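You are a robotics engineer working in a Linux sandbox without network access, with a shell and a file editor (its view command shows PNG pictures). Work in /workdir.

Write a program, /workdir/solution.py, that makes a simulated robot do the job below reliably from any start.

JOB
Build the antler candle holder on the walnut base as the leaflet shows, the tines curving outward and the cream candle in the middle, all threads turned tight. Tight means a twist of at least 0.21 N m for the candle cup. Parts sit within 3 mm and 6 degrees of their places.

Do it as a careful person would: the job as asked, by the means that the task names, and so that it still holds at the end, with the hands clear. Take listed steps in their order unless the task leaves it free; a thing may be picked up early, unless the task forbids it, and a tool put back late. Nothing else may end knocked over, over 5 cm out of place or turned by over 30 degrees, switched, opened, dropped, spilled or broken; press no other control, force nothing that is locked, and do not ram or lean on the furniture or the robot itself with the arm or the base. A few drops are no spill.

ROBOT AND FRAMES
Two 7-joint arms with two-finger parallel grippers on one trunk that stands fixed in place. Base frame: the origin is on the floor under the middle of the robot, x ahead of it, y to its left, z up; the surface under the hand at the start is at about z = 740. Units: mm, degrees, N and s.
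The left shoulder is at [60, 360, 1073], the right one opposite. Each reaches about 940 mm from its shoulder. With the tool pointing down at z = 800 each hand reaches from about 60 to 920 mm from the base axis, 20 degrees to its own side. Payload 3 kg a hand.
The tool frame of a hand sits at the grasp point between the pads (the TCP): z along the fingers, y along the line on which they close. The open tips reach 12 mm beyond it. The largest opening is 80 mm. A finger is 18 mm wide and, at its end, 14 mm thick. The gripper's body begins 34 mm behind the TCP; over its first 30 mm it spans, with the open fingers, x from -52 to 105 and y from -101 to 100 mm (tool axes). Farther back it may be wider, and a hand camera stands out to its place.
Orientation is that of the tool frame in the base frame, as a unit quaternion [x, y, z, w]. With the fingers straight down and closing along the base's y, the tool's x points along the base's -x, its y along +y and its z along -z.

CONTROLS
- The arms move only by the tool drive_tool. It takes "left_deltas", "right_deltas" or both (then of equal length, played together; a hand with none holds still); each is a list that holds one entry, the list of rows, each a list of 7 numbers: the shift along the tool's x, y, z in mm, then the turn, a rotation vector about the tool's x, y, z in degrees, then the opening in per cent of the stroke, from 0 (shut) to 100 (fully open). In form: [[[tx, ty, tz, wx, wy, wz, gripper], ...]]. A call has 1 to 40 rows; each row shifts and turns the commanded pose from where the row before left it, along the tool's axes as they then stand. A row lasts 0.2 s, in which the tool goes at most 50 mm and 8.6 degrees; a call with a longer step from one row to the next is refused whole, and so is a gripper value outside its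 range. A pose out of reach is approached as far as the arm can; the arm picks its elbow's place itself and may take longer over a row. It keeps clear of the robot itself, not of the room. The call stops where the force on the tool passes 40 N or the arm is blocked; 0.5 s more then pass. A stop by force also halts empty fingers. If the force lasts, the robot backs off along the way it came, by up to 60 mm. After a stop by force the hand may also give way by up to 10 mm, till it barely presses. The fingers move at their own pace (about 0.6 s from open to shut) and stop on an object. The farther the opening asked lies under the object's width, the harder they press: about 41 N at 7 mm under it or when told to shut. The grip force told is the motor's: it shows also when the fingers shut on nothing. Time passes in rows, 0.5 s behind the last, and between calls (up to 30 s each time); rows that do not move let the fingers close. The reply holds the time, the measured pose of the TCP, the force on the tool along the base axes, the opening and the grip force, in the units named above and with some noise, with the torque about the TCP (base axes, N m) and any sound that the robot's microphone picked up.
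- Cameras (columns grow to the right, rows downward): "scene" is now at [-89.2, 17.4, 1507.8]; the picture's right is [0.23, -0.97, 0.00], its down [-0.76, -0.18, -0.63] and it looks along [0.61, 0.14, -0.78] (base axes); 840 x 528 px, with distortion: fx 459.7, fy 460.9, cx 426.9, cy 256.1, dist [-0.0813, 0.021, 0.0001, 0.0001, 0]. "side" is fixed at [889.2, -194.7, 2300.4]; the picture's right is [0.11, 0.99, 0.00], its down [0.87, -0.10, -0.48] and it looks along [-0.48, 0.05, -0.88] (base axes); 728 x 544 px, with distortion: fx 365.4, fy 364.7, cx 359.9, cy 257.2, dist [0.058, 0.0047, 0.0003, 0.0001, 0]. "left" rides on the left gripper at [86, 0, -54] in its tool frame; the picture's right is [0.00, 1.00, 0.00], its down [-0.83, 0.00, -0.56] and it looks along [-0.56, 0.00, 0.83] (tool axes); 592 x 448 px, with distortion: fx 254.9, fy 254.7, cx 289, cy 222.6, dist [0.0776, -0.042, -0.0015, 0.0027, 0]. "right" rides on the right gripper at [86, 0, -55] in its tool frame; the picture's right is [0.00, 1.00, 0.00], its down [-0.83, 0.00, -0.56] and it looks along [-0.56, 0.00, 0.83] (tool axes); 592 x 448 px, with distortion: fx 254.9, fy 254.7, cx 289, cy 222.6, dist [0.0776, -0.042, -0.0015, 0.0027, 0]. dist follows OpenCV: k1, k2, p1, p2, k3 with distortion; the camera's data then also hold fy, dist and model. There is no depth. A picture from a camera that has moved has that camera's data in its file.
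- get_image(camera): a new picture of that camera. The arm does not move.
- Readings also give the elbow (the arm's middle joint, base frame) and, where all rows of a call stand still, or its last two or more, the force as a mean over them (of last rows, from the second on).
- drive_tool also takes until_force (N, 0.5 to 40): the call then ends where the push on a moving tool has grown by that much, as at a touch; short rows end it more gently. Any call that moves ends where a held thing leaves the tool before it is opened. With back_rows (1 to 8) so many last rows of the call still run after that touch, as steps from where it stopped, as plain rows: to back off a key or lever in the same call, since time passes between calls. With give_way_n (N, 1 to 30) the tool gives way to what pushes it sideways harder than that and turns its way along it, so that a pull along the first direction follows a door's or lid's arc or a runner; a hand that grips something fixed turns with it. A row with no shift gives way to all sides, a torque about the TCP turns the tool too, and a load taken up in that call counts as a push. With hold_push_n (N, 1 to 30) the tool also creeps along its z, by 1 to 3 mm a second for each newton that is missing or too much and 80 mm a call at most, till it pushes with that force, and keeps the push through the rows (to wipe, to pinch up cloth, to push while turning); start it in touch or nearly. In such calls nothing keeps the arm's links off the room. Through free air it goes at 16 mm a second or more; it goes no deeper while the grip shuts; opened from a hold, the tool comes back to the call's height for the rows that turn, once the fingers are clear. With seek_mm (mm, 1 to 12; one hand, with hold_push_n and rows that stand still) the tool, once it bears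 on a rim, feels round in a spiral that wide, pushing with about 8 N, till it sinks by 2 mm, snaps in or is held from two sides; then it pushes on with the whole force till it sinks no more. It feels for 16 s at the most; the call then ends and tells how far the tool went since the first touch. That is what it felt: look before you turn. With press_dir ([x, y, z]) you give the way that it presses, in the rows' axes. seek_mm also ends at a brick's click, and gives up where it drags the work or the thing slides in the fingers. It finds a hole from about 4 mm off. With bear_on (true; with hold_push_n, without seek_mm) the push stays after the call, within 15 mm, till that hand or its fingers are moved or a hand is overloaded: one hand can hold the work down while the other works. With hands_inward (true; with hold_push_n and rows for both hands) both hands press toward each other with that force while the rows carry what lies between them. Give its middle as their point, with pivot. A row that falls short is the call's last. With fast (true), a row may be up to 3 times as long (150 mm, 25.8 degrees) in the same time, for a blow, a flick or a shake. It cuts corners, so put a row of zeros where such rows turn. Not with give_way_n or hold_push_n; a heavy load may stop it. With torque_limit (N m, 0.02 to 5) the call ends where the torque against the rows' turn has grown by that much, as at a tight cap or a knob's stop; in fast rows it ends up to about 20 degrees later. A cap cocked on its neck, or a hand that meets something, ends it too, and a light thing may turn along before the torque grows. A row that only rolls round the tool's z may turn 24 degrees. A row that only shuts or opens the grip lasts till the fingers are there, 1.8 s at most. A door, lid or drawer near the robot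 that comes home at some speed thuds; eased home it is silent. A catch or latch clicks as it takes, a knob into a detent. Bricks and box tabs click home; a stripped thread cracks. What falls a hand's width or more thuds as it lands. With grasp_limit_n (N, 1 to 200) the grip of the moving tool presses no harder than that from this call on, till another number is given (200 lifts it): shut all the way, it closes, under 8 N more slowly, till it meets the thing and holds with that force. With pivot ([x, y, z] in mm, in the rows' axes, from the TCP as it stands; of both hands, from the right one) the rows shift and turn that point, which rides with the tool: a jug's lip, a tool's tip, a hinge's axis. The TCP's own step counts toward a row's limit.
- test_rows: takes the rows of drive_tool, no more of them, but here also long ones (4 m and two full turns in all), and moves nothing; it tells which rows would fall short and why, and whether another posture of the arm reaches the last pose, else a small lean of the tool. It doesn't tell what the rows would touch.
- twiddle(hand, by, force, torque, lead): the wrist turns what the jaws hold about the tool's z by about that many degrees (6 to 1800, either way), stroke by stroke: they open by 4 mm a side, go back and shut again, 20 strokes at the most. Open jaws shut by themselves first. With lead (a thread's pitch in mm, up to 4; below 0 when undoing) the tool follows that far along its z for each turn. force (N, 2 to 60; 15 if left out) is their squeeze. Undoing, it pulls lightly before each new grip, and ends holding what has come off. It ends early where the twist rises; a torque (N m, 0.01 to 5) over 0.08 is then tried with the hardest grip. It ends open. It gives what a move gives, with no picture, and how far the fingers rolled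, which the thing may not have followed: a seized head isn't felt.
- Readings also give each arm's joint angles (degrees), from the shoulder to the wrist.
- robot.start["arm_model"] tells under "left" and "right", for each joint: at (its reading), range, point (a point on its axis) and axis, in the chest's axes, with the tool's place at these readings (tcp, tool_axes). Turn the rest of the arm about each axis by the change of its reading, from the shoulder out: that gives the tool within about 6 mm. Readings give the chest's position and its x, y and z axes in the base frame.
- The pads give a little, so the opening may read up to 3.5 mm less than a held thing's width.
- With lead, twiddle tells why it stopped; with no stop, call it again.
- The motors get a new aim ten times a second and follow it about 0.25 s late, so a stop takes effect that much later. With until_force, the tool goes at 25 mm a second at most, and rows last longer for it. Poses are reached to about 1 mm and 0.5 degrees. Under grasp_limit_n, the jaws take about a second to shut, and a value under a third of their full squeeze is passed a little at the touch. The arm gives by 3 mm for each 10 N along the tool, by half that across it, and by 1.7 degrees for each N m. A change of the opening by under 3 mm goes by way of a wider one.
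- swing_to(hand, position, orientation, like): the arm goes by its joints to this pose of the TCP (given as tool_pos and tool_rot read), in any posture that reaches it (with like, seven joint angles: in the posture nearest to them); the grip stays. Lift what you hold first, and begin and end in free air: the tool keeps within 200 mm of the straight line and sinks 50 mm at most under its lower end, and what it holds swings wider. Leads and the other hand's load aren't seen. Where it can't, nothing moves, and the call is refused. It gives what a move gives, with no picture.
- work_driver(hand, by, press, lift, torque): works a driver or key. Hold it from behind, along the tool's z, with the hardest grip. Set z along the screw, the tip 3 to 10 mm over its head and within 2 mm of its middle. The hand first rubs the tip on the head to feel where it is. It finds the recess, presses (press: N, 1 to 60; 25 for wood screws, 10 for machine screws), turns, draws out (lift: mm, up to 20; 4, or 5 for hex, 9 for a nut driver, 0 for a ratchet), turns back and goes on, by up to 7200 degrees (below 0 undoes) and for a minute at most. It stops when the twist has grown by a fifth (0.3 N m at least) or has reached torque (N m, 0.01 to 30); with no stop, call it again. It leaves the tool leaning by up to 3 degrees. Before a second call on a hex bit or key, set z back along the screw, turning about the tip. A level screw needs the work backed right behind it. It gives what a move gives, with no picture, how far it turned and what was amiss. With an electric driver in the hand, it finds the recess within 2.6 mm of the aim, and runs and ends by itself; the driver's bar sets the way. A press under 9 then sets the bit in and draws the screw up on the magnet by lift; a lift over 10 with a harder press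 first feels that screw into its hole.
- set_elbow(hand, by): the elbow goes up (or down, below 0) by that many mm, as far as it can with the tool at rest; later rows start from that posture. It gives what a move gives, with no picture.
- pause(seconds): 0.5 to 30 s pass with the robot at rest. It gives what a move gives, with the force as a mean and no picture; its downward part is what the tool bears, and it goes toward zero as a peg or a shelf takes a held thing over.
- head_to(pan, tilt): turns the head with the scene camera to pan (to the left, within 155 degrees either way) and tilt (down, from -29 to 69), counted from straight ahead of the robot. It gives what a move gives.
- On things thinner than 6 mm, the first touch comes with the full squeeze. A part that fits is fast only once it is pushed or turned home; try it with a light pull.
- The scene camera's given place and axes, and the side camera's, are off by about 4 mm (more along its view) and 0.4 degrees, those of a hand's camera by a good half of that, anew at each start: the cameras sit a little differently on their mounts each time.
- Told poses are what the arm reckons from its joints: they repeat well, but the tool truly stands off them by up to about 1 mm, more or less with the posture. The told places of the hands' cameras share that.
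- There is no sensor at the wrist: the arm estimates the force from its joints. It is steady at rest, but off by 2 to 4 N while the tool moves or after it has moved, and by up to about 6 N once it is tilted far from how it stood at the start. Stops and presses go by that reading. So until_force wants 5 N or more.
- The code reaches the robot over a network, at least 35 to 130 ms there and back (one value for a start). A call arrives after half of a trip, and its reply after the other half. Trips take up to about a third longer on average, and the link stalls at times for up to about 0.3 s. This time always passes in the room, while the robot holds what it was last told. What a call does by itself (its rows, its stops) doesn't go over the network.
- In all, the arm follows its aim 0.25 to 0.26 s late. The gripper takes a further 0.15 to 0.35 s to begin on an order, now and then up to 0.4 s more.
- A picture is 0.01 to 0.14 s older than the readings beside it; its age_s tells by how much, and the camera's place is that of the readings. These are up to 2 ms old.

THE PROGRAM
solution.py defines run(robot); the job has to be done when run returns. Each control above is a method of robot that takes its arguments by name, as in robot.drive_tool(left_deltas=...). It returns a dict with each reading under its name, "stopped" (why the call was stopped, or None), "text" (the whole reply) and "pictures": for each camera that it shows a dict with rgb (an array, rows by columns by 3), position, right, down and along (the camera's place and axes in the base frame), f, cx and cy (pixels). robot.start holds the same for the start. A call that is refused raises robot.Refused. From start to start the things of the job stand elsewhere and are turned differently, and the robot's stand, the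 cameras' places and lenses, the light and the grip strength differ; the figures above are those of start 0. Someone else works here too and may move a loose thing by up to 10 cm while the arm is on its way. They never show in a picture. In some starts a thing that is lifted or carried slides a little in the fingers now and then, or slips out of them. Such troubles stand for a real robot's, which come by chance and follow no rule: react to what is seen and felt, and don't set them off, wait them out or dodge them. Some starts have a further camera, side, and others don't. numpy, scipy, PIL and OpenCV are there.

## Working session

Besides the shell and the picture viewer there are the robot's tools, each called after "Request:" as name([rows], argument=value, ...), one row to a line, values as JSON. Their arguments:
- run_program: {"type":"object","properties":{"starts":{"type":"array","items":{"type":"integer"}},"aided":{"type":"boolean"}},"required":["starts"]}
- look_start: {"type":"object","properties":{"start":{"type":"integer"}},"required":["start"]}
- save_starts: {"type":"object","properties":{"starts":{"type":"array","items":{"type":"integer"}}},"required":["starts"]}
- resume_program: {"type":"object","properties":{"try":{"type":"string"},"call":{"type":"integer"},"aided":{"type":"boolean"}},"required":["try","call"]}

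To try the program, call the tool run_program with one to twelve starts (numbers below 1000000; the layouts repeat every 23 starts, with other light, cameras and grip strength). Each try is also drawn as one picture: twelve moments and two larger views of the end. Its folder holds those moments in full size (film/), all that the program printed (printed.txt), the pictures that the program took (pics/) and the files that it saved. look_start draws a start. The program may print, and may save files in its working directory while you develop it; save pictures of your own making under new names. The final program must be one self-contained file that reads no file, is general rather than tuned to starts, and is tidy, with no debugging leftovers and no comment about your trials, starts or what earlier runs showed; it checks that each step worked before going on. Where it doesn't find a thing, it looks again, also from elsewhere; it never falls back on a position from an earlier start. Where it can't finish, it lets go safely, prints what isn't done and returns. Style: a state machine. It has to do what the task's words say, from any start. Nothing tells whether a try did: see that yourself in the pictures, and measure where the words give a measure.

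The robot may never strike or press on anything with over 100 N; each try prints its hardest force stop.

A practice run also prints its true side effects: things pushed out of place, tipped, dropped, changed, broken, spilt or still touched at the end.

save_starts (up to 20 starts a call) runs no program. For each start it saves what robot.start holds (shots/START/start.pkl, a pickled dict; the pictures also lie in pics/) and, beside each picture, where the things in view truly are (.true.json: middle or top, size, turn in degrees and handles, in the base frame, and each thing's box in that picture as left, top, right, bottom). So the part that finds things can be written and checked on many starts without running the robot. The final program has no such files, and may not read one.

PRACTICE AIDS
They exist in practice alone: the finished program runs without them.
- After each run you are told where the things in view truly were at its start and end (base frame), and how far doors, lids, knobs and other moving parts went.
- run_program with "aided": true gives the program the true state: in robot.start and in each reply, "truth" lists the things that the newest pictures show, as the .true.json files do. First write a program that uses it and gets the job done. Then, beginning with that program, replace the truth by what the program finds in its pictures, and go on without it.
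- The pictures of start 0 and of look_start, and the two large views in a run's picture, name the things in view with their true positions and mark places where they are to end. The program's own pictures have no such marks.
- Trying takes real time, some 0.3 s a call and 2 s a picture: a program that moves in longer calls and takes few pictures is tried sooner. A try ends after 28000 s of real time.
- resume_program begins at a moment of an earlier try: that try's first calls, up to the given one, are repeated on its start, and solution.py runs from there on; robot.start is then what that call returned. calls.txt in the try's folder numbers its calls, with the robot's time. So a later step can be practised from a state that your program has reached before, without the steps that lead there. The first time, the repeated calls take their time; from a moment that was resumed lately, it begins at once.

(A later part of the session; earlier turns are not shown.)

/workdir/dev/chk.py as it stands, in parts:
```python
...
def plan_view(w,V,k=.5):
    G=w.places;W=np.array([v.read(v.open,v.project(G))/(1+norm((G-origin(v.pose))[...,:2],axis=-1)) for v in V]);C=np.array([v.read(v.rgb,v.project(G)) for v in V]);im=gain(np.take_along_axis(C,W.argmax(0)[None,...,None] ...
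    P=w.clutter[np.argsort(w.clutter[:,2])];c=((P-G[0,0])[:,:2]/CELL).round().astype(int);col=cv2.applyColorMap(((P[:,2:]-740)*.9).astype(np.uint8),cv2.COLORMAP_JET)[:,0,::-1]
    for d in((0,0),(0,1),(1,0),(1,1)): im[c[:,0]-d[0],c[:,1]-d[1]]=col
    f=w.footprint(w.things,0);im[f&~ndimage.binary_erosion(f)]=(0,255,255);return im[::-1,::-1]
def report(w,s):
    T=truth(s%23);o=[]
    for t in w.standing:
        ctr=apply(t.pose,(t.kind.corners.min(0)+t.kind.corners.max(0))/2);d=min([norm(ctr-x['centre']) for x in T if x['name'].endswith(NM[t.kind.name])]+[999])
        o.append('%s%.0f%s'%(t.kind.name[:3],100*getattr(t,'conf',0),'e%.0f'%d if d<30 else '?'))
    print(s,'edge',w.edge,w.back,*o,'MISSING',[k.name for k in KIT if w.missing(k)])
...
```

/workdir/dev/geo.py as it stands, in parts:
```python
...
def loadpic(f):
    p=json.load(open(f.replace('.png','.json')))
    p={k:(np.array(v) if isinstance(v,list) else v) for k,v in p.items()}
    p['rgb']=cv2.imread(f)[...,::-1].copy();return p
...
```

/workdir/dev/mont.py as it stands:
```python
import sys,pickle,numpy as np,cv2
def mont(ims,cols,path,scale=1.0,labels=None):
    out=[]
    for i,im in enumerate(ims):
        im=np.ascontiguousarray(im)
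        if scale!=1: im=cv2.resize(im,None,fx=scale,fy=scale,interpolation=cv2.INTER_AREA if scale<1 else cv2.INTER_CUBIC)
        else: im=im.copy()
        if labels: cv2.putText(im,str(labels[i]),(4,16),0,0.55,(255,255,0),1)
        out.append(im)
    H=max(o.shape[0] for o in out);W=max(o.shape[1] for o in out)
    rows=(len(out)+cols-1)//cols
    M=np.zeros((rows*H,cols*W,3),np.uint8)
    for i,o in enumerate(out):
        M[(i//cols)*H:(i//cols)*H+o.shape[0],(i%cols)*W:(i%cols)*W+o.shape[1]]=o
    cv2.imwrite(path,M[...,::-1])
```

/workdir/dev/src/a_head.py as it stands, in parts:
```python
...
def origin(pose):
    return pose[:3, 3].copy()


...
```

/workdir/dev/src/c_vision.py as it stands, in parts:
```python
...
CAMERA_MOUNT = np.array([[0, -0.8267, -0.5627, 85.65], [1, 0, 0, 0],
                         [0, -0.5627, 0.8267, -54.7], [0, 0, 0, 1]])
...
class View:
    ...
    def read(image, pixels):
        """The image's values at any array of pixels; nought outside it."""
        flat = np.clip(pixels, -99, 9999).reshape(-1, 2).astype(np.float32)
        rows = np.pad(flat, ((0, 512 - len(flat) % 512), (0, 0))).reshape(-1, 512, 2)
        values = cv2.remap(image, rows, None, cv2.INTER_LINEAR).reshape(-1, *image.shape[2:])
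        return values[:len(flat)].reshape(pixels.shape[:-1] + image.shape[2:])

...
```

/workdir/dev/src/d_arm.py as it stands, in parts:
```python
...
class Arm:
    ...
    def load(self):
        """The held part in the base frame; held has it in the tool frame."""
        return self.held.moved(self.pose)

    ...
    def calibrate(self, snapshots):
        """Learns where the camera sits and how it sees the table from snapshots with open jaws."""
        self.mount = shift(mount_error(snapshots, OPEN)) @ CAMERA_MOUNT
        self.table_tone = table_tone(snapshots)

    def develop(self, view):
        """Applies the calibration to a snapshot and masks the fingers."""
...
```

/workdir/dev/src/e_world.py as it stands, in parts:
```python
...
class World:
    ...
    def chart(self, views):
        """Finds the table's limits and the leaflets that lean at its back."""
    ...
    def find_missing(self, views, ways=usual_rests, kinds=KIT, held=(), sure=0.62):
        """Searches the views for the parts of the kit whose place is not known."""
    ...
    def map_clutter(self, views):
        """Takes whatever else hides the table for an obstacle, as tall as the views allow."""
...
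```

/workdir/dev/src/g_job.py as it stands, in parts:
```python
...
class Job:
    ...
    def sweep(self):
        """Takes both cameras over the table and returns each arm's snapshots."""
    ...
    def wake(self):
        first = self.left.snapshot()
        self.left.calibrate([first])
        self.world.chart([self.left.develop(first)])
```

```bash
cd /workdir && ls dev dev/src runs runs/010_start1 runs/010_start1/pics && cat > dev/replay.py <<'EOF'
from core import *
import os
class Replay:
    """Plays back the replies of a recorded try."""
    class Refused(Exception): pass
    def __init__(s,folder):
        s.f=folder;s.start,s.rec=pickle.load(open(folder+'/rec.pkl','rb'));s.n=0
    def __getattr__(s,name):
        if name.startswith('_'): raise AttributeError(name)
        def call(**k):
            nm,k0,r=s.rec[s.n];s.n+=1;assert nm==name,(s.n,nm,name)
            if name=='get_image': r=dict(r,pictures={k['camera']:loadpic('%s/pics/%03d_%s.png'%(s.f,s.n,k['camera']))})
            return r
        return call
EOF
cat > dev/chk2.py <<'EOF'
from replay import *
from chk import plan_view,report
for f in sys.argv[1:]:
    s=int(f.split('start')[1]);j=Job(Replay(f));j.wake();S=j.sweep();V=[]
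    for a in S: a.calibrate(S[a]);V+=[a.develop(v) for v in S[a]]
    w=j.world;t0=time.time();w.chart(V);w.find_missing(V);w.map_clutter(V);print('%.0fs'%(time.time()-t0),origin(j.left.mount-CAMERA_MOUNT),end=' ');report(w,s)
    cv2.imwrite('v/plan%02d.png'%(s%23),plan_view(w,V)[...,::-1])
EOF
(python dev/chk2.py runs/010_start1 runs/010_start2 & python dev/chk2.py runs/010_start3 runs/010_start5; wait); python -c "
import sys;sys.path.insert(0,'dev')
import glob,cv2
from mont import mont
F=sorted(glob.glob('v/plan*.png'));mont([cv2.imread(f)[...,::-1] for f in F],2,'v/a.png',1.2,F)"
```

```text
dev:
ba.py
chk.py
core.py
core0.py
e1.py
e2.py
e3.py
e4.py
e5.py
e6.py
geo.py
m1.py
m2.py
m3.py
mk.sh
mont.py
src
t_survey.py
tap.py
xlib.py

dev/src:
a_head.py
b_shapes.py
c_vision.py
d_arm.py
e_world.py
g_job.py

runs:
003_start0
004_start0
005_start0
006_start0
006_start20
006_start21
006_start4
006_start7
006_start8
007_start0
007_start23
007_start3
007_start46
008_start46
009_start46
010_start1
010_start2
010_start3
010_start5

runs/010_start1:
calls.txt
film
film.png
log.txt
pics
printed.txt
rec.pkl
solution.py

runs/010_start1/pics:
000_left.json
000_left.png
000_right.json
000_right.png
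000_scene.json
000_scene.png
000_side.json
000_side.png
001_left.json
001_left.png
003_left.json
003_left.png
004_right.json
004_right.png
007_left.json
007_left.png
008_right.json
008_right.png
010_left.json
010_left.png
011_right.json
011_right.png
014_left.json
014_left.png
015_right.json
015_right.pngTraceback (most recent call last):
  File "/workdir/dev/chk2.py", line 4, in <module>
    s=int(f.split('start')[1]);j=Job(Replay(f));j.wake();S=j.sweep();V=[]
                                                           ~~~~~~~^^
  File "/workdir/dev/src/g_job.py", line 33, in sweep
    snapshots[arm].append(arm.snapshot())
                          ~~~~~~~~~~~~^^
  File "/workdir/dev/src/d_arm.py", line 210, in snapshot
    view = View(self.robot.get_image(camera=self.name)["pictures"][self.name])
                ~~~~~~~~~~~~~~~~~~~~^^^^^^^^^^^^^^^^^^
  File "/workdir/dev/replay.py", line 12, in call
    if name=='get_image': r=dict(r,pictures={k['camera']:loadpic('%s/pics/%03d_%s.png'%(s.f,s.n,k['camera']))})
                                                         ~~~~~~~^^^^^^^^^^^^^^^^^^^^^^^^^^^^^^^^^^^^^^^^^^^^^
  File "/workdir/dev/geo.py", line 23, in loadpic
    p=json.load(open(f.replace('.png','.json')))
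                ~~~~^^^^^^^^^^^^^^^^^^^^^^^^^^^
FileNotFoundError: [Errno 2] No such file or directory: 'runs/010_start1/pics/006_left.json'
Traceback (most recent call last):
  File "/workdir/dev/chk2.py", line 4, in <module>
    s=int(f.split('start')[1]);j=Job(Replay(f));j.wake();S=j.sweep();V=[]
                                                           ~~~~~~~^^
  File "/workdir/dev/src/g_job.py", line 33, in sweep
    snapshots[arm].append(arm.snapshot())
                          ~~~~~~~~~~~~^^
  File "/workdir/dev/src/d_arm.py", line 210, in snapshot
    view = View(self.robot.get_image(camera=self.name)["pictures"][self.name])
                ~~~~~~~~~~~~~~~~~~~~^^^^^^^^^^^^^^^^^^
  File "/workdir/dev/replay.py", line 12, in call
    if name=='get_image': r=dict(r,pictures={k['camera']:loadpic('%s/pics/%03d_%s.png'%(s.f,s.n,k['camera']))})
                                                         ~~~~~~~^^^^^^^^^^^^^^^^^^^^^^^^^^^^^^^^^^^^^^^^^^^^^
  File "/workdir/dev/geo.py", line 23, in loadpic
    p=json.load(open(f.replace('.png','.json')))
                ~~~~^^^^^^^^^^^^^^^^^^^^^^^^^^^
FileNotFoundError: [Errno 2] No such file or directory: 'runs/010_start3/pics/006_left.json'
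Traceback (most recent call last):
  File "<string>", line 5, in <module>
    F=sorted(glob.glob('v/plan*.png'));mont([cv2.imread(f)[...,::-1] for f in F],2,'v/a.png',1.2,F)
                                       ~~~~^^^^^^^^^^^^^^^^^^^^^^^^^^^^^^^^^^^^^^^^^^^^^^^^^^^^^^^^
  File "/workdir/dev/mont.py", line 10, in mont
    H=max(o.shape[0] for o in out);W=max(o.shape[1] for o in out)
ValueError: max() iterable argument is empty
```

View /workdir/v/a.png

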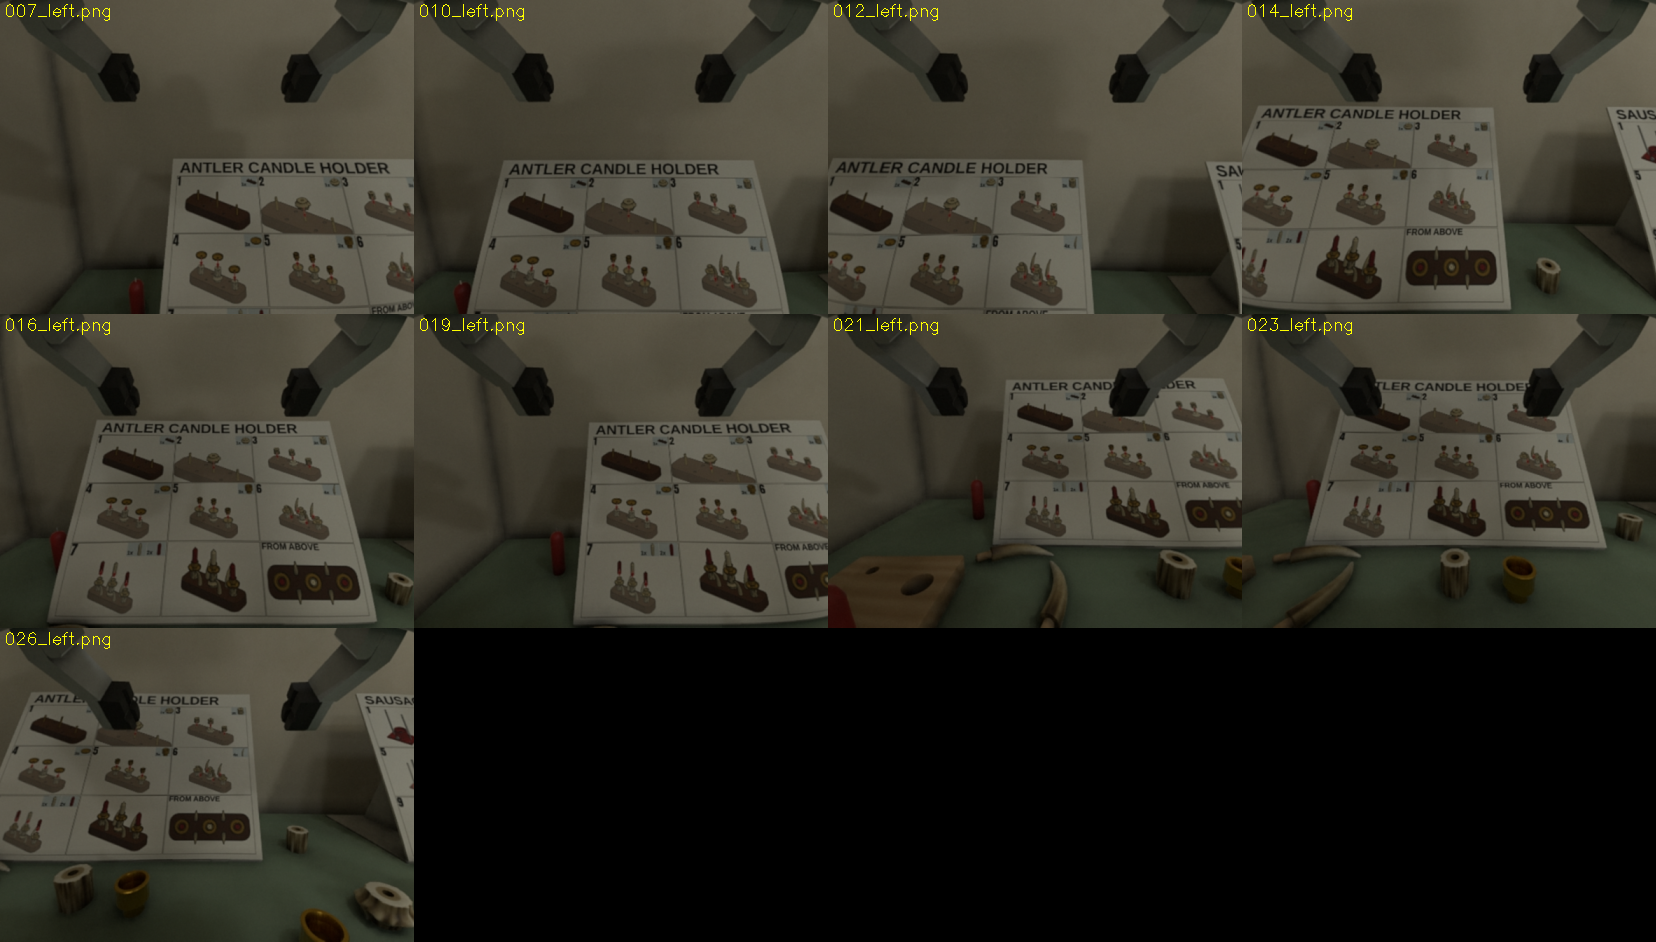

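```bash
cd /workdir && python - <<'EOF'
s=open('dev/replay.py').read()
s=s.replace("s.n=0\n","s.n=0\n        s.pics=sorted([f for f in glob.glob(folder+'/pics/*.png') if '/000_' not in f],key=lambda f:int(os.path.basename(f).split('_')[0]));s.k=0\n",1)
s=s.replace("loadpic('%s/pics/%03d_%s.png'%(s.f,s.n,k['camera']))})","loadpic(s.pics[s.k])});s.k+=1")
open('dev/replay.py','w').write(s)
EOF
cat runs/010_start1/log.txt | cut -c1-160
(python dev/chk2.py runs/010_start1 runs/010_start2 & python dev/chk2.py runs/010_start3 runs/010_start5; wait); python -c "
import sys;sys.path.insert(0,'dev')
import glob,cv2
from mont import mont
F=sorted(glob.glob('v/plan*.png'));mont([cv2.imread(f)[...,::-1] for f in F],2,'v/a.png',1.2,F)"
```

```text
1 pic left
2 l dri 10 t 3.2 p [ 498.5  132.6 1034.8] F [ 0 -1  0] Tz -0.2 w 80.0 0 q 5 1 20 121 6 72 22 ey 324
2 r dri 10 t 3.2 p [ 498.9 -287.6 1034.8] F [2 0 0] Tz 0.06 w 80.0 0 q 13 -7 -4 130 2 72 8 ey -356
3 pic left
4 pic right
5 l dri 9 t 5.8 p [ 708.1  132.6 1035.1] F [-1 -2  0] Tz -0.11 w 80.0 0 q 8 39 16 66 -4 90 22 ey 302
5 r dri 9 t 5.8 p [ 738.2 -288.1 1034.5] F [ 2 -1 -1] Tz 0.02 w 80.0 0 q 9 38 -5 67 4 90 4 ey -327
6 pic left
7 pic right
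8 l dri 9 t 8.6 p [ 748.3  372.3 1034.6] F [ 0 -1  0] Tz -0.02 w 80.0 0 q -7 40 9 64 -6 92 2 ey 378
8 r dri 9 t 8.6 p [ 688.7  -77.8 1034.7] F [3 0 0] Tz 0.08 w 80.0 0 q 22 38 1 66 5 90 22 ey -261
9 pic left
10 pic right
11 l dri 9 t 11.2 p [ 499.   373.  1035.3] F [-1 -1 -2] Tz -0.02 w 80.0 0 q -11 -8 9 131 1 72 -2 ey 354
11 r dri 9 t 11.2 p [ 497.5  -78.  1035. ] F [ 3 -1 -1] Tz 0.08 w 80.0 0 q 26 5 4 116 7 72 27 ey -307
12 pic left
13 pic right
10s [ 0.25  2.09 -6.1 ] 3 edge 540.0 1032.5 bas84e2 rac72? red79e2 red70e3 cre96e2 pan91e2 pan89e3 pan87e2 cup84? cup82e2 cup81? sle94e2 sle93e2 sle86e0 cro79e2 tin91e2 tin91e4 tin90e5 tin86e1 MISSING []
11s [ 4.25  0.8  -2.28] 5 edge 542.5 1035.0 bas89e1 rac71? red83e1 red66e1 cre92e1 pan92e1 pan91e1 pan87e1 cup83? cup81e1 cup78? sle96e0 sle88e2 sle88e1 cro81e1 tin95e3 tin93e4 tin85e3 tin67e2 MISSING []
12s [ 1.72 -0.74 -3.63] 1 edge 545.0 1035.0 bas89e2 rac79? red98e1 red92e2 cre96e2 pan91e2 pan90e1 pan83e2 cup86e1 cup85? cup83? sle92e1 sle91e1 sle91e2 cro82e2 tin94e4 tin91e4 tin91e1 tin64e6 MISSING []
11s [ 0.74  0.06 -5.54] 2 edge 540.0 1032.5 bas83e2 rac75? red93e1 red93e1 cre98e2 pan89e2 pan86e1 pan84e2 cup86e1 cup84? cup79? sle92e1 sle92e2 sle89e1 cro82e1 tin92e3 tin91e3 tin89e3 tin86e3 MISSING []
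```

Request:
run_program(starts=[6,9,10,11,12,13,14,15,16,17,18,19], aided=true)

```text
start 6: the program ran to its end; ended at 11 s after 13 calls; force stops 0; side effects: none; picture: runs/011_start6/film.png
truly, at the start (base frame, mm): walnut base middle [646.0, 130.0, 797.0], turned -97.0 degrees; knobbly antler crown middle [726.0, -145.0, 753.0], turned 122.0 degrees; antler sleeve middle [750.0, 102.0, 757.0], turned -8.0 degrees; drip pan middle [486.0, 65.0, 745.0], turned 85.0 degrees; candle middle [565.0, 445.0, 783.0], turned 78.0 degrees; antler sleeve middle [745.0, -75.0, 757.0], turned -178.0 degrees; drip pan middle [374.0, -114.0, 745.0], turned -38.0 degrees; candle middle [497.0, 461.0, 783.0], turned 78.0 degrees; antler sleeve middle [493.0, -104.0, 757.0], turned 5.0 degrees; drip pan middle [826.0, -160.0, 745.0], turned 134.0 degrees; candle middle [633.0, 430.0, 783.0], turned 78.0 degrees; antler tine middle [477.0, 269.0, 746.0], turned -108.0 degrees; antler tine middle [564.0, 133.0, 746.0], turned -171.0 degrees; antler tine middle [864.0, 390.0, 746.0], turned -42.0 degrees; antler tine middle [788.0, 483.0, 746.0], turned 21.0 degrees; candle cup middle [743.0, 323.0, 756.0], turned -132.0 degrees
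truly, at the end (base frame, mm): walnut base middle [646.0, 130.0, 797.0], turned -97.0 degrees; knobbly antler crown middle [726.0, -145.0, 753.0], turned 122.0 degrees; antler sleeve middle [750.0, 102.0, 757.0], turned -8.0 degrees; drip pan middle [486.0, 65.0, 745.0], turned 85.0 degrees; candle middle [565.0, 445.0, 783.0], turned 78.0 degrees; antler sleeve middle [745.0, -75.0, 757.0], turned -178.0 degrees; drip pan middle [374.0, -114.0, 745.0], turned -38.0 degrees; candle middle [497.0, 461.0, 783.0], turned 78.0 degrees; antler sleeve middle [493.0, -104.0, 757.0], turned 5.0 degrees; drip pan middle [826.0, -160.0, 745.0], turned 134.0 degrees; candle middle [633.0, 430.0, 783.0], turned 78.0 degrees; antler tine middle [477.0, 269.0, 746.0], turned -108.0 degrees; antler tine middle [564.0, 133.0, 746.0], turned -171.0 degrees; antler tine middle [864.0, 390.0, 746.0], turned -42.0 degrees; antler tine middle [788.0, 483.0, 746.0], turned 21.0 degrees; candle cup middle [743.0, 323.0, 756.0], turned -132.0 degrees
592.5 True /workdir/runs/011_start6 2

start 9: the program ran to its end; ended at 12 s after 13 calls; force stops 0; side effects: none; picture: runs/011_start9/film.png
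truly, at the start (base frame, mm): walnut base middle [646.0, 104.0, 797.0], turned -89.0 degrees; knobbly antler crown middle [688.0, -108.0, 753.0], turned -13.0 degrees; antler sleeve middle [514.0, -206.0, 757.0], turned -115.0 degrees; drip pan middle [434.0, 107.0, 745.0], turned 145.0 degrees; candle middle [669.0, 370.0, 783.0], turned 90.0 degrees; antler sleeve middle [378.0, 28.0, 757.0], turned -110.0 degrees; drip pan middle [613.0, -89.0, 745.0], turned 84.0 degrees; candle middle [599.0, 370.0, 783.0], turned 90.0 degrees; antler sleeve middle [769.0, 142.0, 757.0], turned 121.0 degrees; drip pan middle [464.0, 0.0, 745.0], turned -131.0 degrees; candle middle [840.0, 495.0, 778.0], turned 30.0 degrees; antler tine middle [513.0, 411.0, 746.0], turned -155.0 degrees; antler tine middle [761.0, 225.0, 746.0], turned -61.0 degrees; antler tine middle [698.0, 439.0, 793.0], turned 0.0 degrees; antler tine middle [723.0, 499.0, 746.0], turned 17.0 degrees; candle cup middle [479.0, 288.0, 756.0], turned 29.0 degrees
truly, at the end (base frame, mm): walnut base middle [646.0, 104.0, 797.0], turned -89.0 degrees; knobbly antler crown middle [688.0, -108.0, 753.0], turned -13.0 degrees; antler sleeve middle [514.0, -206.0, 757.0], turned -115.0 degrees; drip pan middle [434.0, 107.0, 745.0], turned 145.0 degrees; candle middle [669.0, 370.0, 783.0], turned 90.0 degrees; antler sleeve middle [378.0, 28.0, 757.0], turned -110.0 degrees; drip pan middle [613.0, -89.0, 745.0], turned 84.0 degrees; candle middle [599.0, 370.0, 783.0], turned 90.0 degrees; antler sleeve middle [769.0, 142.0, 757.0], turned 121.0 degrees; drip pan middle [464.0, 0.0, 745.0], turned -131.0 degrees; candle middle [840.0, 495.0, 778.0], turned 30.0 degrees; antler tine middle [513.0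, 411.0, 746.0], turned -155.0 degrees; antler tine middle [761.0, 225.0, 746.0], turned -61.0 degrees; antler tine middle [698.0, 439.0, 793.0], turned 0.0 degrees; antler tine middle [723.0, 499.0, 746.0], turned 17.0 degrees; candle cup middle [479.0, 288.0, 756.0], turned 29.0 degrees
540.0 True /workdir/runs/011_start9 2

start 10: the program ran to its end; ended at 11 s after 13 calls; force stops 0; side effects: none; picture: runs/011_start10/film.png
truly, at the start (base frame, mm): walnut base middle [618.0, 165.0, 797.0], turned -91.0 degrees; knobbly antler crown middle [699.0, -100.0, 753.0], turned -26.0 degrees; antler sleeve middle [567.0, -48.0, 757.0], turned -110.0 degrees; drip pan middle [614.0, -160.0, 745.0], turned -18.0 degrees; candle middle [669.0, 420.0, 783.0], turned 90.0 degrees; antler sleeve middle [715.0, -22.0, 757.0], turned 32.0 degrees; drip pan middle [475.0, -47.0, 745.0], turned 30.0 degrees; candle middle [599.0, 420.0, 783.0], turned 90.0 degrees; antler sleeve middle [718.0, 49.0, 757.0], turned 4.0 degrees; drip pan middle [499.0, 168.0, 745.0], turned 161.0 degrees; candle middle [739.0, 420.0, 783.0], turned 90.0 degrees; antler tine middle [494.0, 338.0, 746.0], turned 91.0 degrees; antler tine middle [696.0, 546.0, 746.0], turned 88.0 degrees; antler tine middle [733.0, 318.0, 746.0], turned 13.0 degrees; antler tine middle [797.0, 351.0, 746.0], turned -47.0 degrees; candle cup middle [729.0, 185.0, 756.0], turned -169.0 degrees
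truly, at the end (base frame, mm): walnut base middle [618.0, 165.0, 797.0], turned -91.0 degrees; knobbly antler crown middle [699.0, -100.0, 753.0], turned -26.0 degrees; antler sleeve middle [567.0, -48.0, 757.0], turned -110.0 degrees; drip pan middle [614.0, -160.0, 745.0], turned -18.0 degrees; candle middle [669.0, 420.0, 783.0], turned 90.0 degrees; antler sleeve middle [715.0, -22.0, 757.0], turned 32.0 degrees; drip pan middle [475.0, -47.0, 745.0], turned 30.0 degrees; candle middle [599.0, 420.0, 783.0], turned 90.0 degrees; antler sleeve middle [718.0, 49.0, 757.0], turned 4.0 degrees; drip pan middle [499.0, 168.0, 745.0], turned 161.0 degrees; candle middle [739.0, 420.0, 783.0], turned 90.0 degrees; antler tine middle [494.0, 338.0, 746.0], turned 91.0 degrees; antler tine middle [696.0, 546.0, 746.0], turned 88.0 degrees; antler tine middle [733.0, 318.0, 746.0], turned 13.0 degrees; antler tine middle [797.0, 351.0, 746.0], turned -47.0 degrees; candle cup middle [729.0, 185.0, 756.0], turned -169.0 degrees
592.5 True /workdir/runs/011_start10 2

start 11: the program ran to its end; ended at 11 s after 13 calls; force stops 0; side effects: none; picture: runs/011_start11/film.png
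truly, at the start (base frame, mm): walnut base middle [624.0, 217.0, 797.0], turned -90.0 degrees; knobbly antler crown middle [382.0, 50.0, 753.0], turned -160.0 degrees; antler sleeve middle [547.0, -106.0, 757.0], turned 18.0 degrees; drip pan middle [472.0, -15.0, 745.0], turned -15.0 degrees; candle middle [775.0, 376.0, 778.0], turned 19.0 degrees; antler sleeve middle [757.0, 63.0, 757.0], turned 73.0 degrees; drip pan middle [497.0, 223.0, 745.0], turned 141.0 degrees; candle middle [421.0, 431.0, 778.0], turned 9.0 degrees; antler sleeve middle [735.0, 9.0, 757.0], turned -80.0 degrees; drip pan middle [669.0, -40.0, 745.0], turned -8.0 degrees; candle middle [904.0, 528.0, 778.0], turned -152.0 degrees; antler tine middle [458.0, 544.0, 746.0], turned 86.0 degrees; antler tine middle [427.0, 337.0, 746.0], turned -9.0 degrees; antler tine middle [677.0, 619.0, 746.0], turned 73.0 degrees; antler tine middle [814.0, 602.0, 746.0], turned 32.0 degrees; candle cup middle [788.0, 320.0, 756.0], turned -32.0 degrees
truly, at the end (base frame, mm): walnut base middle [624.0, 217.0, 797.0], turned -90.0 degrees; knobbly antler crown middle [382.0, 50.0, 753.0], turned -160.0 degrees; antler sleeve middle [547.0, -106.0, 757.0], turned 18.0 degrees; drip pan middle [472.0, -15.0, 745.0], turned -15.0 degrees; candle middle [775.0, 376.0, 778.0], turned 19.0 degrees; antler sleeve middle [757.0, 63.0, 757.0], turned 73.0 degrees; drip pan middle [497.0, 223.0, 745.0], turned 141.0 degrees; candle middle [421.0, 431.0, 778.0], turned 9.0 degrees; antler sleeve middle [735.0, 9.0, 757.0], turned -80.0 degrees; drip pan middle [669.0, -40.0, 745.0], turned -8.0 degrees; candle middle [904.0, 528.0, 778.0], turned -152.0 degrees; antler tine middle [458.0, 544.0, 746.0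], turned 86.0 degrees; antler tine middle [427.0, 337.0, 746.0], turned -9.0 degrees; antler tine middle [677.0, 619.0, 746.0], turned 73.0 degrees; antler tine middle [814.0, 602.0, 746.0], turned 32.0 degrees; candle cup middle [788.0, 320.0, 756.0], turned -32.0 degrees
640.0 True /workdir/runs/011_start11 2

start 12: the program ran to its end; ended at 12 s after 13 calls; force stops 0; side effects: none; picture: runs/011_start12/film.png
truly, at the start (base frame, mm): walnut base middle [596.0, 84.0, 797.0], turned -85.0 degrees; knobbly antler crown middle [748.0, -157.0, 753.0], turned -143.0 degrees; antler sleeve middle [401.0, 28.0, 757.0], turned 37.0 degrees; drip pan middle [456.0, 132.0, 745.0], turned 179.0 degrees; candle middle [669.0, 370.0, 783.0], turned 90.0 degrees; antler sleeve middle [692.0, 78.0, 757.0], turned 94.0 degrees; drip pan middle [752.0, -44.0, 745.0], turned -85.0 degrees; candle middle [599.0, 370.0, 783.0], turned 90.0 degrees; antler sleeve middle [494.0, 17.0, 757.0], turned 64.0 degrees; drip pan middle [615.0, -183.0, 745.0], turned -111.0 degrees; candle middle [739.0, 370.0, 783.0], turned 90.0 degrees; antler tine middle [616.0, 282.0, 746.0], turned -85.0 degrees; antler tine middle [520.0, 406.0, 746.0], turned -74.0 degrees; antler tine middle [727.0, 525.0, 746.0], turned 59.0 degrees; antler tine middle [755.0, 319.0, 746.0], turned -107.0 degrees; candle cup middle [913.0, 364.0, 756.0], turned -95.0 degrees
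truly, at the end (base frame, mm): walnut base middle [596.0, 84.0, 797.0], turned -85.0 degrees; knobbly antler crown middle [748.0, -157.0, 753.0], turned -143.0 degrees; antler sleeve middle [401.0, 28.0, 757.0], turned 37.0 degrees; drip pan middle [456.0, 132.0, 745.0], turned 179.0 degrees; candle middle [669.0, 370.0, 783.0], turned 90.0 degrees; antler sleeve middle [692.0, 78.0, 757.0], turned 94.0 degrees; drip pan middle [752.0, -44.0, 745.0], turned -85.0 degrees; candle middle [599.0, 370.0, 783.0], turned 90.0 degrees; antler sleeve middle [494.0, 17.0, 757.0], turned 64.0 degrees; drip pan middle [615.0, -183.0, 745.0], turned -111.0 degrees; candle middle [739.0, 370.0, 783.0], turned 90.0 degrees; antler tine middle [616.0, 282.0, 746.0], turned -85.0 degrees; antler tine middle [520.0, 406.0, 746.0], turned -74.0 degrees; antler tine middle [727.0, 525.0, 746.0], turned 59.0 degrees; antler tine middle [755.0, 319.0, 746.0], turned -107.0 degrees; candle cup middle [913.0, 364.0, 756.0], turned -95.0 degrees
540.0 True /workdir/runs/011_start12 2

start 13: the program ran to its end; ended at 11 s after 13 calls; force stops 0; side effects: none; picture: runs/011_start13/film.png
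truly, at the start (base frame, mm): walnut base middle [624.0, 117.0, 797.0], turned -90.0 degrees; knobbly antler crown middle [514.0, -295.0, 753.0], turned -176.0 degrees; antler sleeve middle [667.0, -193.0, 757.0], turned 51.0 degrees; drip pan middle [576.0, -96.0, 745.0], turned 114.0 degrees; candle middle [669.0, 370.0, 783.0], turned 90.0 degrees; antler sleeve middle [515.0, 61.0, 757.0], turned 179.0 degrees; drip pan middle [491.0, 133.0, 745.0], turned 44.0 degrees; candle middle [599.0, 370.0, 783.0], turned 90.0 degrees; antler sleeve middle [426.0, 22.0, 757.0], turned -73.0 degrees; drip pan middle [858.0, -169.0, 745.0], turned -131.0 degrees; candle middle [853.0, 370.0, 778.0], turned -42.0 degrees; antler tine middle [482.0, 253.0, 746.0], turned 72.0 degrees; antler tine middle [432.0, 402.0, 746.0], turned 159.0 degrees; antler tine middle [744.0, 310.0, 746.0], turned 49.0 degrees; antler tine middle [774.0, 494.0, 746.0], turned 42.0 degrees; candle cup middle [620.0, 502.0, 756.0], turned 46.0 degrees
truly, at the end (base frame, mm): walnut base middle [624.0, 117.0, 797.0], turned -90.0 degrees; knobbly antler crown middle [514.0, -295.0, 753.0], turned -176.0 degrees; antler sleeve middle [667.0, -193.0, 757.0], turned 51.0 degrees; drip pan middle [576.0, -96.0, 745.0], turned 114.0 degrees; candle middle [669.0, 370.0, 783.0], turned 90.0 degrees; antler sleeve middle [515.0, 61.0, 757.0], turned 179.0 degrees; drip pan middle [491.0, 133.0, 745.0], turned 44.0 degrees; candle middle [599.0, 370.0, 783.0], turned 90.0 degrees; antler sleeve middle [426.0, 22.0, 757.0], turned -73.0 degrees; drip pan middle [858.0, -169.0, 745.0], turned -131.0 degrees; candle middle [853.0, 370.0, 778.0], turned -42.0 degrees; antler tine middle [482.0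, 253.0, 746.0], turned 72.0 degrees; antler tine middle [432.0, 402.0, 746.0], turned 159.0 degrees; antler tine middle [744.0, 310.0, 746.0], turned 49.0 degrees; antler tine middle [774.0, 494.0, 746.0], turned 42.0 degrees; candle cup middle [620.0, 502.0, 756.0], turned 46.0 degrees
542.5 True /workdir/runs/011_start13 2

start 14: the program ran to its end; ended at 11 s after 13 calls; force stops 0; side effects: none; picture: runs/011_start14/film.png
truly, at the start (base frame, mm): walnut base middle [648.0, 106.0, 797.0], turned -89.0 degrees; knobbly antler crown middle [803.0, -203.0, 753.0], turned -106.0 degrees; antler sleeve middle [520.0, -212.0, 757.0], turned 114.0 degrees; drip pan middle [695.0, -94.0, 745.0], turned -35.0 degrees; candle middle [669.0, 370.0, 783.0], turned 90.0 degrees; antler sleeve middle [468.0, 49.0, 757.0], turned 123.0 degrees; drip pan middle [597.0, -139.0, 745.0], turned 21.0 degrees; candle middle [541.0, 247.0, 778.0], turned 125.0 degrees; antler sleeve middle [546.0, 39.0, 757.0], turned -30.0 degrees; drip pan middle [505.0, -146.0, 745.0], turned -88.0 degrees; candle middle [788.0, 506.0, 778.0], turned -84.0 degrees; antler tine middle [479.0, 454.0, 746.0], turned 74.0 degrees; antler tine middle [474.0, 118.0, 746.0], turned -102.0 degrees; antler tine middle [703.0, 529.0, 746.0], turned -90.0 degrees; antler tine middle [815.0, 422.0, 746.0], turned 174.0 degrees; candle cup middle [740.0, 294.0, 756.0], turned -160.0 degrees
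truly, at the end (base frame, mm): walnut base middle [648.0, 106.0, 797.0], turned -89.0 degrees; knobbly antler crown middle [803.0, -203.0, 753.0], turned -106.0 degrees; antler sleeve middle [520.0, -212.0, 757.0], turned 114.0 degrees; drip pan middle [695.0, -94.0, 745.0], turned -35.0 degrees; candle middle [669.0, 370.0, 783.0], turned 90.0 degrees; antler sleeve middle [468.0, 49.0, 757.0], turned 123.0 degrees; drip pan middle [597.0, -139.0, 745.0], turned 21.0 degrees; candle middle [541.0, 247.0, 778.0], turned 125.0 degrees; antler sleeve middle [546.0, 39.0, 757.0], turned -30.0 degrees; drip pan middle [505.0, -146.0, 745.0], turned -88.0 degrees; candle middle [788.0, 506.0, 778.0], turned -84.0 degrees; antler tine middle [479.0, 454.0, 746.0], turned 74.0 degrees; antler tine middle [474.0, 118.0, 746.0], turned -102.0 degrees; antler tine middle [703.0, 529.0, 746.0], turned -90.0 degrees; antler tine middle [815.0, 422.0, 746.0], turned 174.0 degrees; candle cup middle [740.0, 294.0, 756.0], turned -160.0 degrees
545.0 True /workdir/runs/011_start14 2

start 15: the program ran to its end; ended at 11 s after 13 calls; force stops 0; side effects: none; picture: runs/011_start15/film.png
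truly, at the start (base frame, mm): walnut base middle [499.0, 158.0, 797.0], turned 2.0 degrees; knobbly antler crown middle [708.0, 3.0, 753.0], turned 59.0 degrees; antler sleeve middle [498.0, 35.0, 757.0], turned -112.0 degrees; drip pan middle [471.0, -180.0, 745.0], turned 90.0 degrees; candle middle [669.0, 370.0, 783.0], turned 90.0 degrees; antler sleeve middle [711.0, -163.0, 757.0], turned 62.0 degrees; drip pan middle [616.0, -29.0, 745.0], turned 113.0 degrees; candle middle [599.0, 370.0, 783.0], turned 90.0 degrees; antler sleeve middle [488.0, -35.0, 757.0], turned -9.0 degrees; drip pan middle [901.0, -147.0, 745.0], turned 72.0 degrees; candle middle [874.0, 408.0, 778.0], turned -146.0 degrees; antler tine middle [441.0, 283.0, 746.0], turned -136.0 degrees; antler tine middle [579.0, 494.0, 746.0], turned 74.0 degrees; antler tine middle [752.0, 255.0, 746.0], turned 158.0 degrees; antler tine middle [777.0, 471.0, 746.0], turned 62.0 degrees; candle cup middle [697.0, 160.0, 756.0], turned 27.0 degrees
truly, at the end (base frame, mm): walnut base middle [499.0, 158.0, 797.0], turned 2.0 degrees; knobbly antler crown middle [708.0, 3.0, 753.0], turned 59.0 degrees; antler sleeve middle [498.0, 35.0, 757.0], turned -112.0 degrees; drip pan middle [471.0, -180.0, 745.0], turned 90.0 degrees; candle middle [669.0, 370.0, 783.0], turned 90.0 degrees; antler sleeve middle [711.0, -163.0, 757.0], turned 62.0 degrees; drip pan middle [616.0, -29.0, 745.0], turned 113.0 degrees; candle middle [599.0, 370.0, 783.0], turned 90.0 degrees; antler sleeve middle [488.0, -35.0, 757.0], turned -9.0 degrees; drip pan middle [901.0, -147.0, 745.0], turned 72.0 degrees; candle middle [874.0, 408.0, 778.0], turned -146.0 degrees; antler tine middle [441.0, 283.0, 746.0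], turned -136.0 degrees; antler tine middle [579.0, 494.0, 746.0], turned 74.0 degrees; antler tine middle [752.0, 255.0, 746.0], turned 158.0 degrees; antler tine middle [777.0, 471.0, 746.0], turned 62.0 degrees; candle cup middle [697.0, 160.0, 756.0], turned 27.0 degrees
542.5 True /workdir/runs/011_start15 2

start 16: the program ran to its end; ended at 11 s after 13 calls; force stops 0; side effects: none; picture: runs/011_start16/film.png
truly, at the start (base frame, mm): walnut base middle [609.0, 105.0, 797.0], turned -91.0 degrees; knobbly antler crown middle [806.0, -190.0, 753.0], turned -48.0 degrees; antler sleeve middle [442.0, -33.0, 757.0], turned -101.0 degrees; drip pan middle [446.0, 52.0, 745.0], turned 132.0 degrees; candle middle [589.0, 419.0, 783.0], turned 86.0 degrees; antler sleeve middle [752.0, -62.0, 757.0], turned 68.0 degrees; drip pan middle [494.0, -213.0, 745.0], turned -173.0 degrees; candle middle [519.0, 424.0, 783.0], turned 86.0 degrees; antler sleeve middle [652.0, -88.0, 757.0], turned -144.0 degrees; drip pan middle [669.0, -197.0, 745.0], turned 35.0 degrees; candle middle [659.0, 415.0, 783.0], turned 86.0 degrees; antler tine middle [445.0, 199.0, 746.0], turned 76.0 degrees; antler tine middle [567.0, 297.0, 746.0], turned -98.0 degrees; antler tine middle [719.0, 406.0, 746.0], turned 147.0 degrees; antler tine middle [755.0, 196.0, 746.0], turned 141.0 degrees; candle cup middle [701.0, 176.0, 756.0], turned -4.0 degrees
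truly, at the end (base frame, mm): walnut base middle [609.0, 105.0, 797.0], turned -91.0 degrees; knobbly antler crown middle [806.0, -190.0, 753.0], turned -48.0 degrees; antler sleeve middle [442.0, -33.0, 757.0], turned -101.0 degrees; drip pan middle [446.0, 52.0, 745.0], turned 132.0 degrees; candle middle [589.0, 419.0, 783.0], turned 86.0 degrees; antler sleeve middle [752.0, -62.0, 757.0], turned 68.0 degrees; drip pan middle [494.0, -213.0, 745.0], turned -173.0 degrees; candle middle [519.0, 424.0, 783.0], turned 86.0 degrees; antler sleeve middle [652.0, -88.0, 757.0], turned -144.0 degrees; drip pan middle [669.0, -197.0, 745.0], turned 35.0 degrees; candle middle [659.0, 415.0, 783.0], turned 86.0 degrees; antler tine middle [445.0, 199.0, 746.0], turned 76.0 degrees; antler tine middle [567.0, 297.0, 746.0], turned -98.0 degrees; antler tine middle [719.0, 406.0, 746.0], turned 147.0 degrees; antler tine middle [755.0, 196.0, 746.0], turned 141.0 degrees; candle cup middle [701.0, 176.0, 756.0], turned -4.0 degrees
542.5 True /workdir/runs/011_start16 2

start 17: the program ran to its end; ended at 11 s after 13 calls; force stops 0; side effects: none; picture: runs/011_start17/film.png
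truly, at the start (base frame, mm): walnut base middle [597.0, 196.0, 797.0], turned -174.0 degrees; knobbly antler crown middle [782.0, -61.0, 753.0], turned 106.0 degrees; antler sleeve middle [822.0, -153.0, 757.0], turned 13.0 degrees; drip pan middle [647.0, -14.0, 745.0], turned -6.0 degrees; candle middle [719.0, 420.0, 783.0], turned 90.0 degrees; antler sleeve middle [900.0, -115.0, 757.0], turned -62.0 degrees; drip pan middle [630.0, 78.0, 745.0], turned 49.0 degrees; candle middle [649.0, 420.0, 783.0], turned 90.0 degrees; antler sleeve middle [678.0, -127.0, 757.0], turned -128.0 degrees; drip pan middle [778.0, 76.0, 745.0], turned -54.0 degrees; candle middle [789.0, 420.0, 783.0], turned 90.0 degrees; antler tine middle [408.0, 397.0, 746.0], turned 52.0 degrees; antler tine middle [525.0, 515.0, 746.0], turned -119.0 degrees; antler tine middle [793.0, 560.0, 746.0], turned 138.0 degrees; antler tine middle [906.0, 455.0, 746.0], turned 122.0 degrees; candle cup middle [605.0, 339.0, 756.0], turned 31.0 degrees
truly, at the end (base frame, mm): walnut base middle [597.0, 196.0, 797.0], turned -174.0 degrees; knobbly antler crown middle [782.0, -61.0, 753.0], turned 106.0 degrees; antler sleeve middle [822.0, -153.0, 757.0], turned 13.0 degrees; drip pan middle [647.0, -14.0, 745.0], turned -6.0 degrees; candle middle [719.0, 420.0, 783.0], turned 90.0 degrees; antler sleeve middle [900.0, -115.0, 757.0], turned -62.0 degrees; drip pan middle [630.0, 78.0, 745.0], turned 49.0 degrees; candle middle [649.0, 420.0, 783.0], turned 90.0 degrees; antler sleeve middle [678.0, -127.0, 757.0], turned -128.0 degrees; drip pan middle [778.0, 76.0, 745.0], turned -54.0 degrees; candle middle [789.0, 420.0, 783.0], turned 90.0 degrees; antler tine middle [408.0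, 397.0, 746.0], turned 52.0 degrees; antler tine middle [525.0, 515.0, 746.0], turned -119.0 degrees; antler tine middle [793.0, 560.0, 746.0], turned 138.0 degrees; antler tine middle [906.0, 455.0, 746.0], turned 122.0 degrees; candle cup middle [605.0, 339.0, 756.0], turned 31.0 degrees
592.5 True /workdir/runs/011_start17 2

start 18: the program ran to its end; ended at 11 s after 13 calls; force stops 0; side effects: none; picture: runs/011_start18/film.png
truly, at the start (base frame, mm): walnut base middle [507.0, 102.0, 797.0], turned -177.0 degrees; knobbly antler crown middle [530.0, -210.0, 753.0], turned -159.0 degrees; antler sleeve middle [525.0, 4.0, 757.0], turned -83.0 degrees; drip pan middle [621.0, -163.0, 745.0], turned -117.0 degrees; candle middle [669.0, 370.0, 783.0], turned 90.0 degrees; antler sleeve middle [697.0, 19.0, 757.0], turned 12.0 degrees; drip pan middle [802.0, -208.0, 745.0], turned 178.0 degrees; candle middle [448.0, 372.0, 778.0], turned -171.0 degrees; antler sleeve middle [879.0, -153.0, 757.0], turned -146.0 degrees; drip pan middle [740.0, -107.0, 745.0], turned 69.0 degrees; candle middle [821.0, 369.0, 778.0], turned -26.0 degrees; antler tine middle [594.0, 518.0, 746.0], turned -74.0 degrees; antler tine middle [488.0, 247.0, 746.0], turned -5.0 degrees; antler tine middle [743.0, 482.0, 746.0], turned 63.0 degrees; antler tine middle [920.0, 450.0, 746.0], turned -160.0 degrees; candle cup middle [731.0, 224.0, 756.0], turned -132.0 degrees
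truly, at the end (base frame, mm): walnut base middle [507.0, 102.0, 797.0], turned -177.0 degrees; knobbly antler crown middle [530.0, -210.0, 753.0], turned -159.0 degrees; antler sleeve middle [525.0, 4.0, 757.0], turned -83.0 degrees; drip pan middle [621.0, -163.0, 745.0], turned -117.0 degrees; candle middle [669.0, 370.0, 783.0], turned 90.0 degrees; antler sleeve middle [697.0, 19.0, 757.0], turned 12.0 degrees; drip pan middle [802.0, -208.0, 745.0], turned 178.0 degrees; candle middle [448.0, 372.0, 778.0], turned -171.0 degrees; antler sleeve middle [879.0, -153.0, 757.0], turned -146.0 degrees; drip pan middle [740.0, -107.0, 745.0], turned 69.0 degrees; candle middle [821.0, 369.0, 778.0], turned -26.0 degrees; antler tine middle [594.0, 518.0, 746.0], turned -74.0 degrees; antler tine middle [488.0, 247.0, 746.0], turned -5.0 degrees; antler tine middle [743.0, 482.0, 746.0], turned 63.0 degrees; antler tine middle [920.0, 450.0, 746.0], turned -160.0 degrees; candle cup middle [731.0, 224.0, 756.0], turned -132.0 degrees
542.5 True /workdir/runs/011_start18 2

start 19: the program ran to its end; ended at 11 s after 13 calls; force stops 0; side effects: none; picture: runs/011_start19/film.png
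truly, at the start (base frame, mm): walnut base middle [592.0, 357.0, 797.0], turned -91.0 degrees; knobbly antler crown middle [761.0, 23.0, 753.0], turned -42.0 degrees; antler sleeve middle [379.0, 78.0, 757.0], turned -80.0 degrees; drip pan middle [559.0, 1.0, 745.0], turned 171.0 degrees; candle middle [681.0, 556.0, 783.0], turned 91.0 degrees; antler sleeve middle [511.0, 132.0, 757.0], turned 163.0 degrees; drip pan middle [618.0, 141.0, 745.0], turned 27.0 degrees; candle middle [611.0, 554.0, 783.0], turned 91.0 degrees; antler sleeve middle [844.0, 59.0, 757.0], turned -147.0 degrees; drip pan middle [756.0, 267.0, 745.0], turned -32.0 degrees; candle middle [751.0, 557.0, 783.0], turned 91.0 degrees; antler tine middle [467.0, 464.0, 746.0], turned 126.0 degrees; antler tine middle [371.0, 617.0, 746.0], turned 74.0 degrees; antler tine middle [803.0, 616.0, 746.0], turned -15.0 degrees; antler tine middle [774.0, 718.0, 746.0], turned -142.0 degrees; candle cup middle [767.0, 445.0, 756.0], turned -70.0 degrees
truly, at the end (base frame, mm): walnut base middle [592.0, 357.0, 797.0], turned -91.0 degrees; knobbly antler crown middle [761.0, 23.0, 753.0], turned -42.0 degrees; antler sleeve middle [379.0, 78.0, 757.0], turned -80.0 degrees; drip pan middle [559.0, 1.0, 745.0], turned 171.0 degrees; candle middle [681.0, 556.0, 783.0], turned 91.0 degrees; antler sleeve middle [511.0, 132.0, 757.0], turned 163.0 degrees; drip pan middle [618.0, 141.0, 745.0], turned 27.0 degrees; candle middle [611.0, 554.0, 783.0], turned 91.0 degrees; antler sleeve middle [844.0, 59.0, 757.0], turned -147.0 degrees; drip pan middle [756.0, 267.0, 745.0], turned -32.0 degrees; candle middle [751.0, 557.0, 783.0], turned 91.0 degrees; antler tine middle [467.0, 464.0, 746.0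], turned 126.0 degrees; antler tine middle [371.0, 617.0, 746.0], turned 74.0 degrees; antler tine middle [803.0, 616.0, 746.0], turned -15.0 degrees; antler tine middle [774.0, 718.0, 746.0], turned -142.0 degrees; candle cup middle [767.0, 445.0, 756.0], turned -70.0 degrees
737.5 True /workdir/runs/011_start19 2
```

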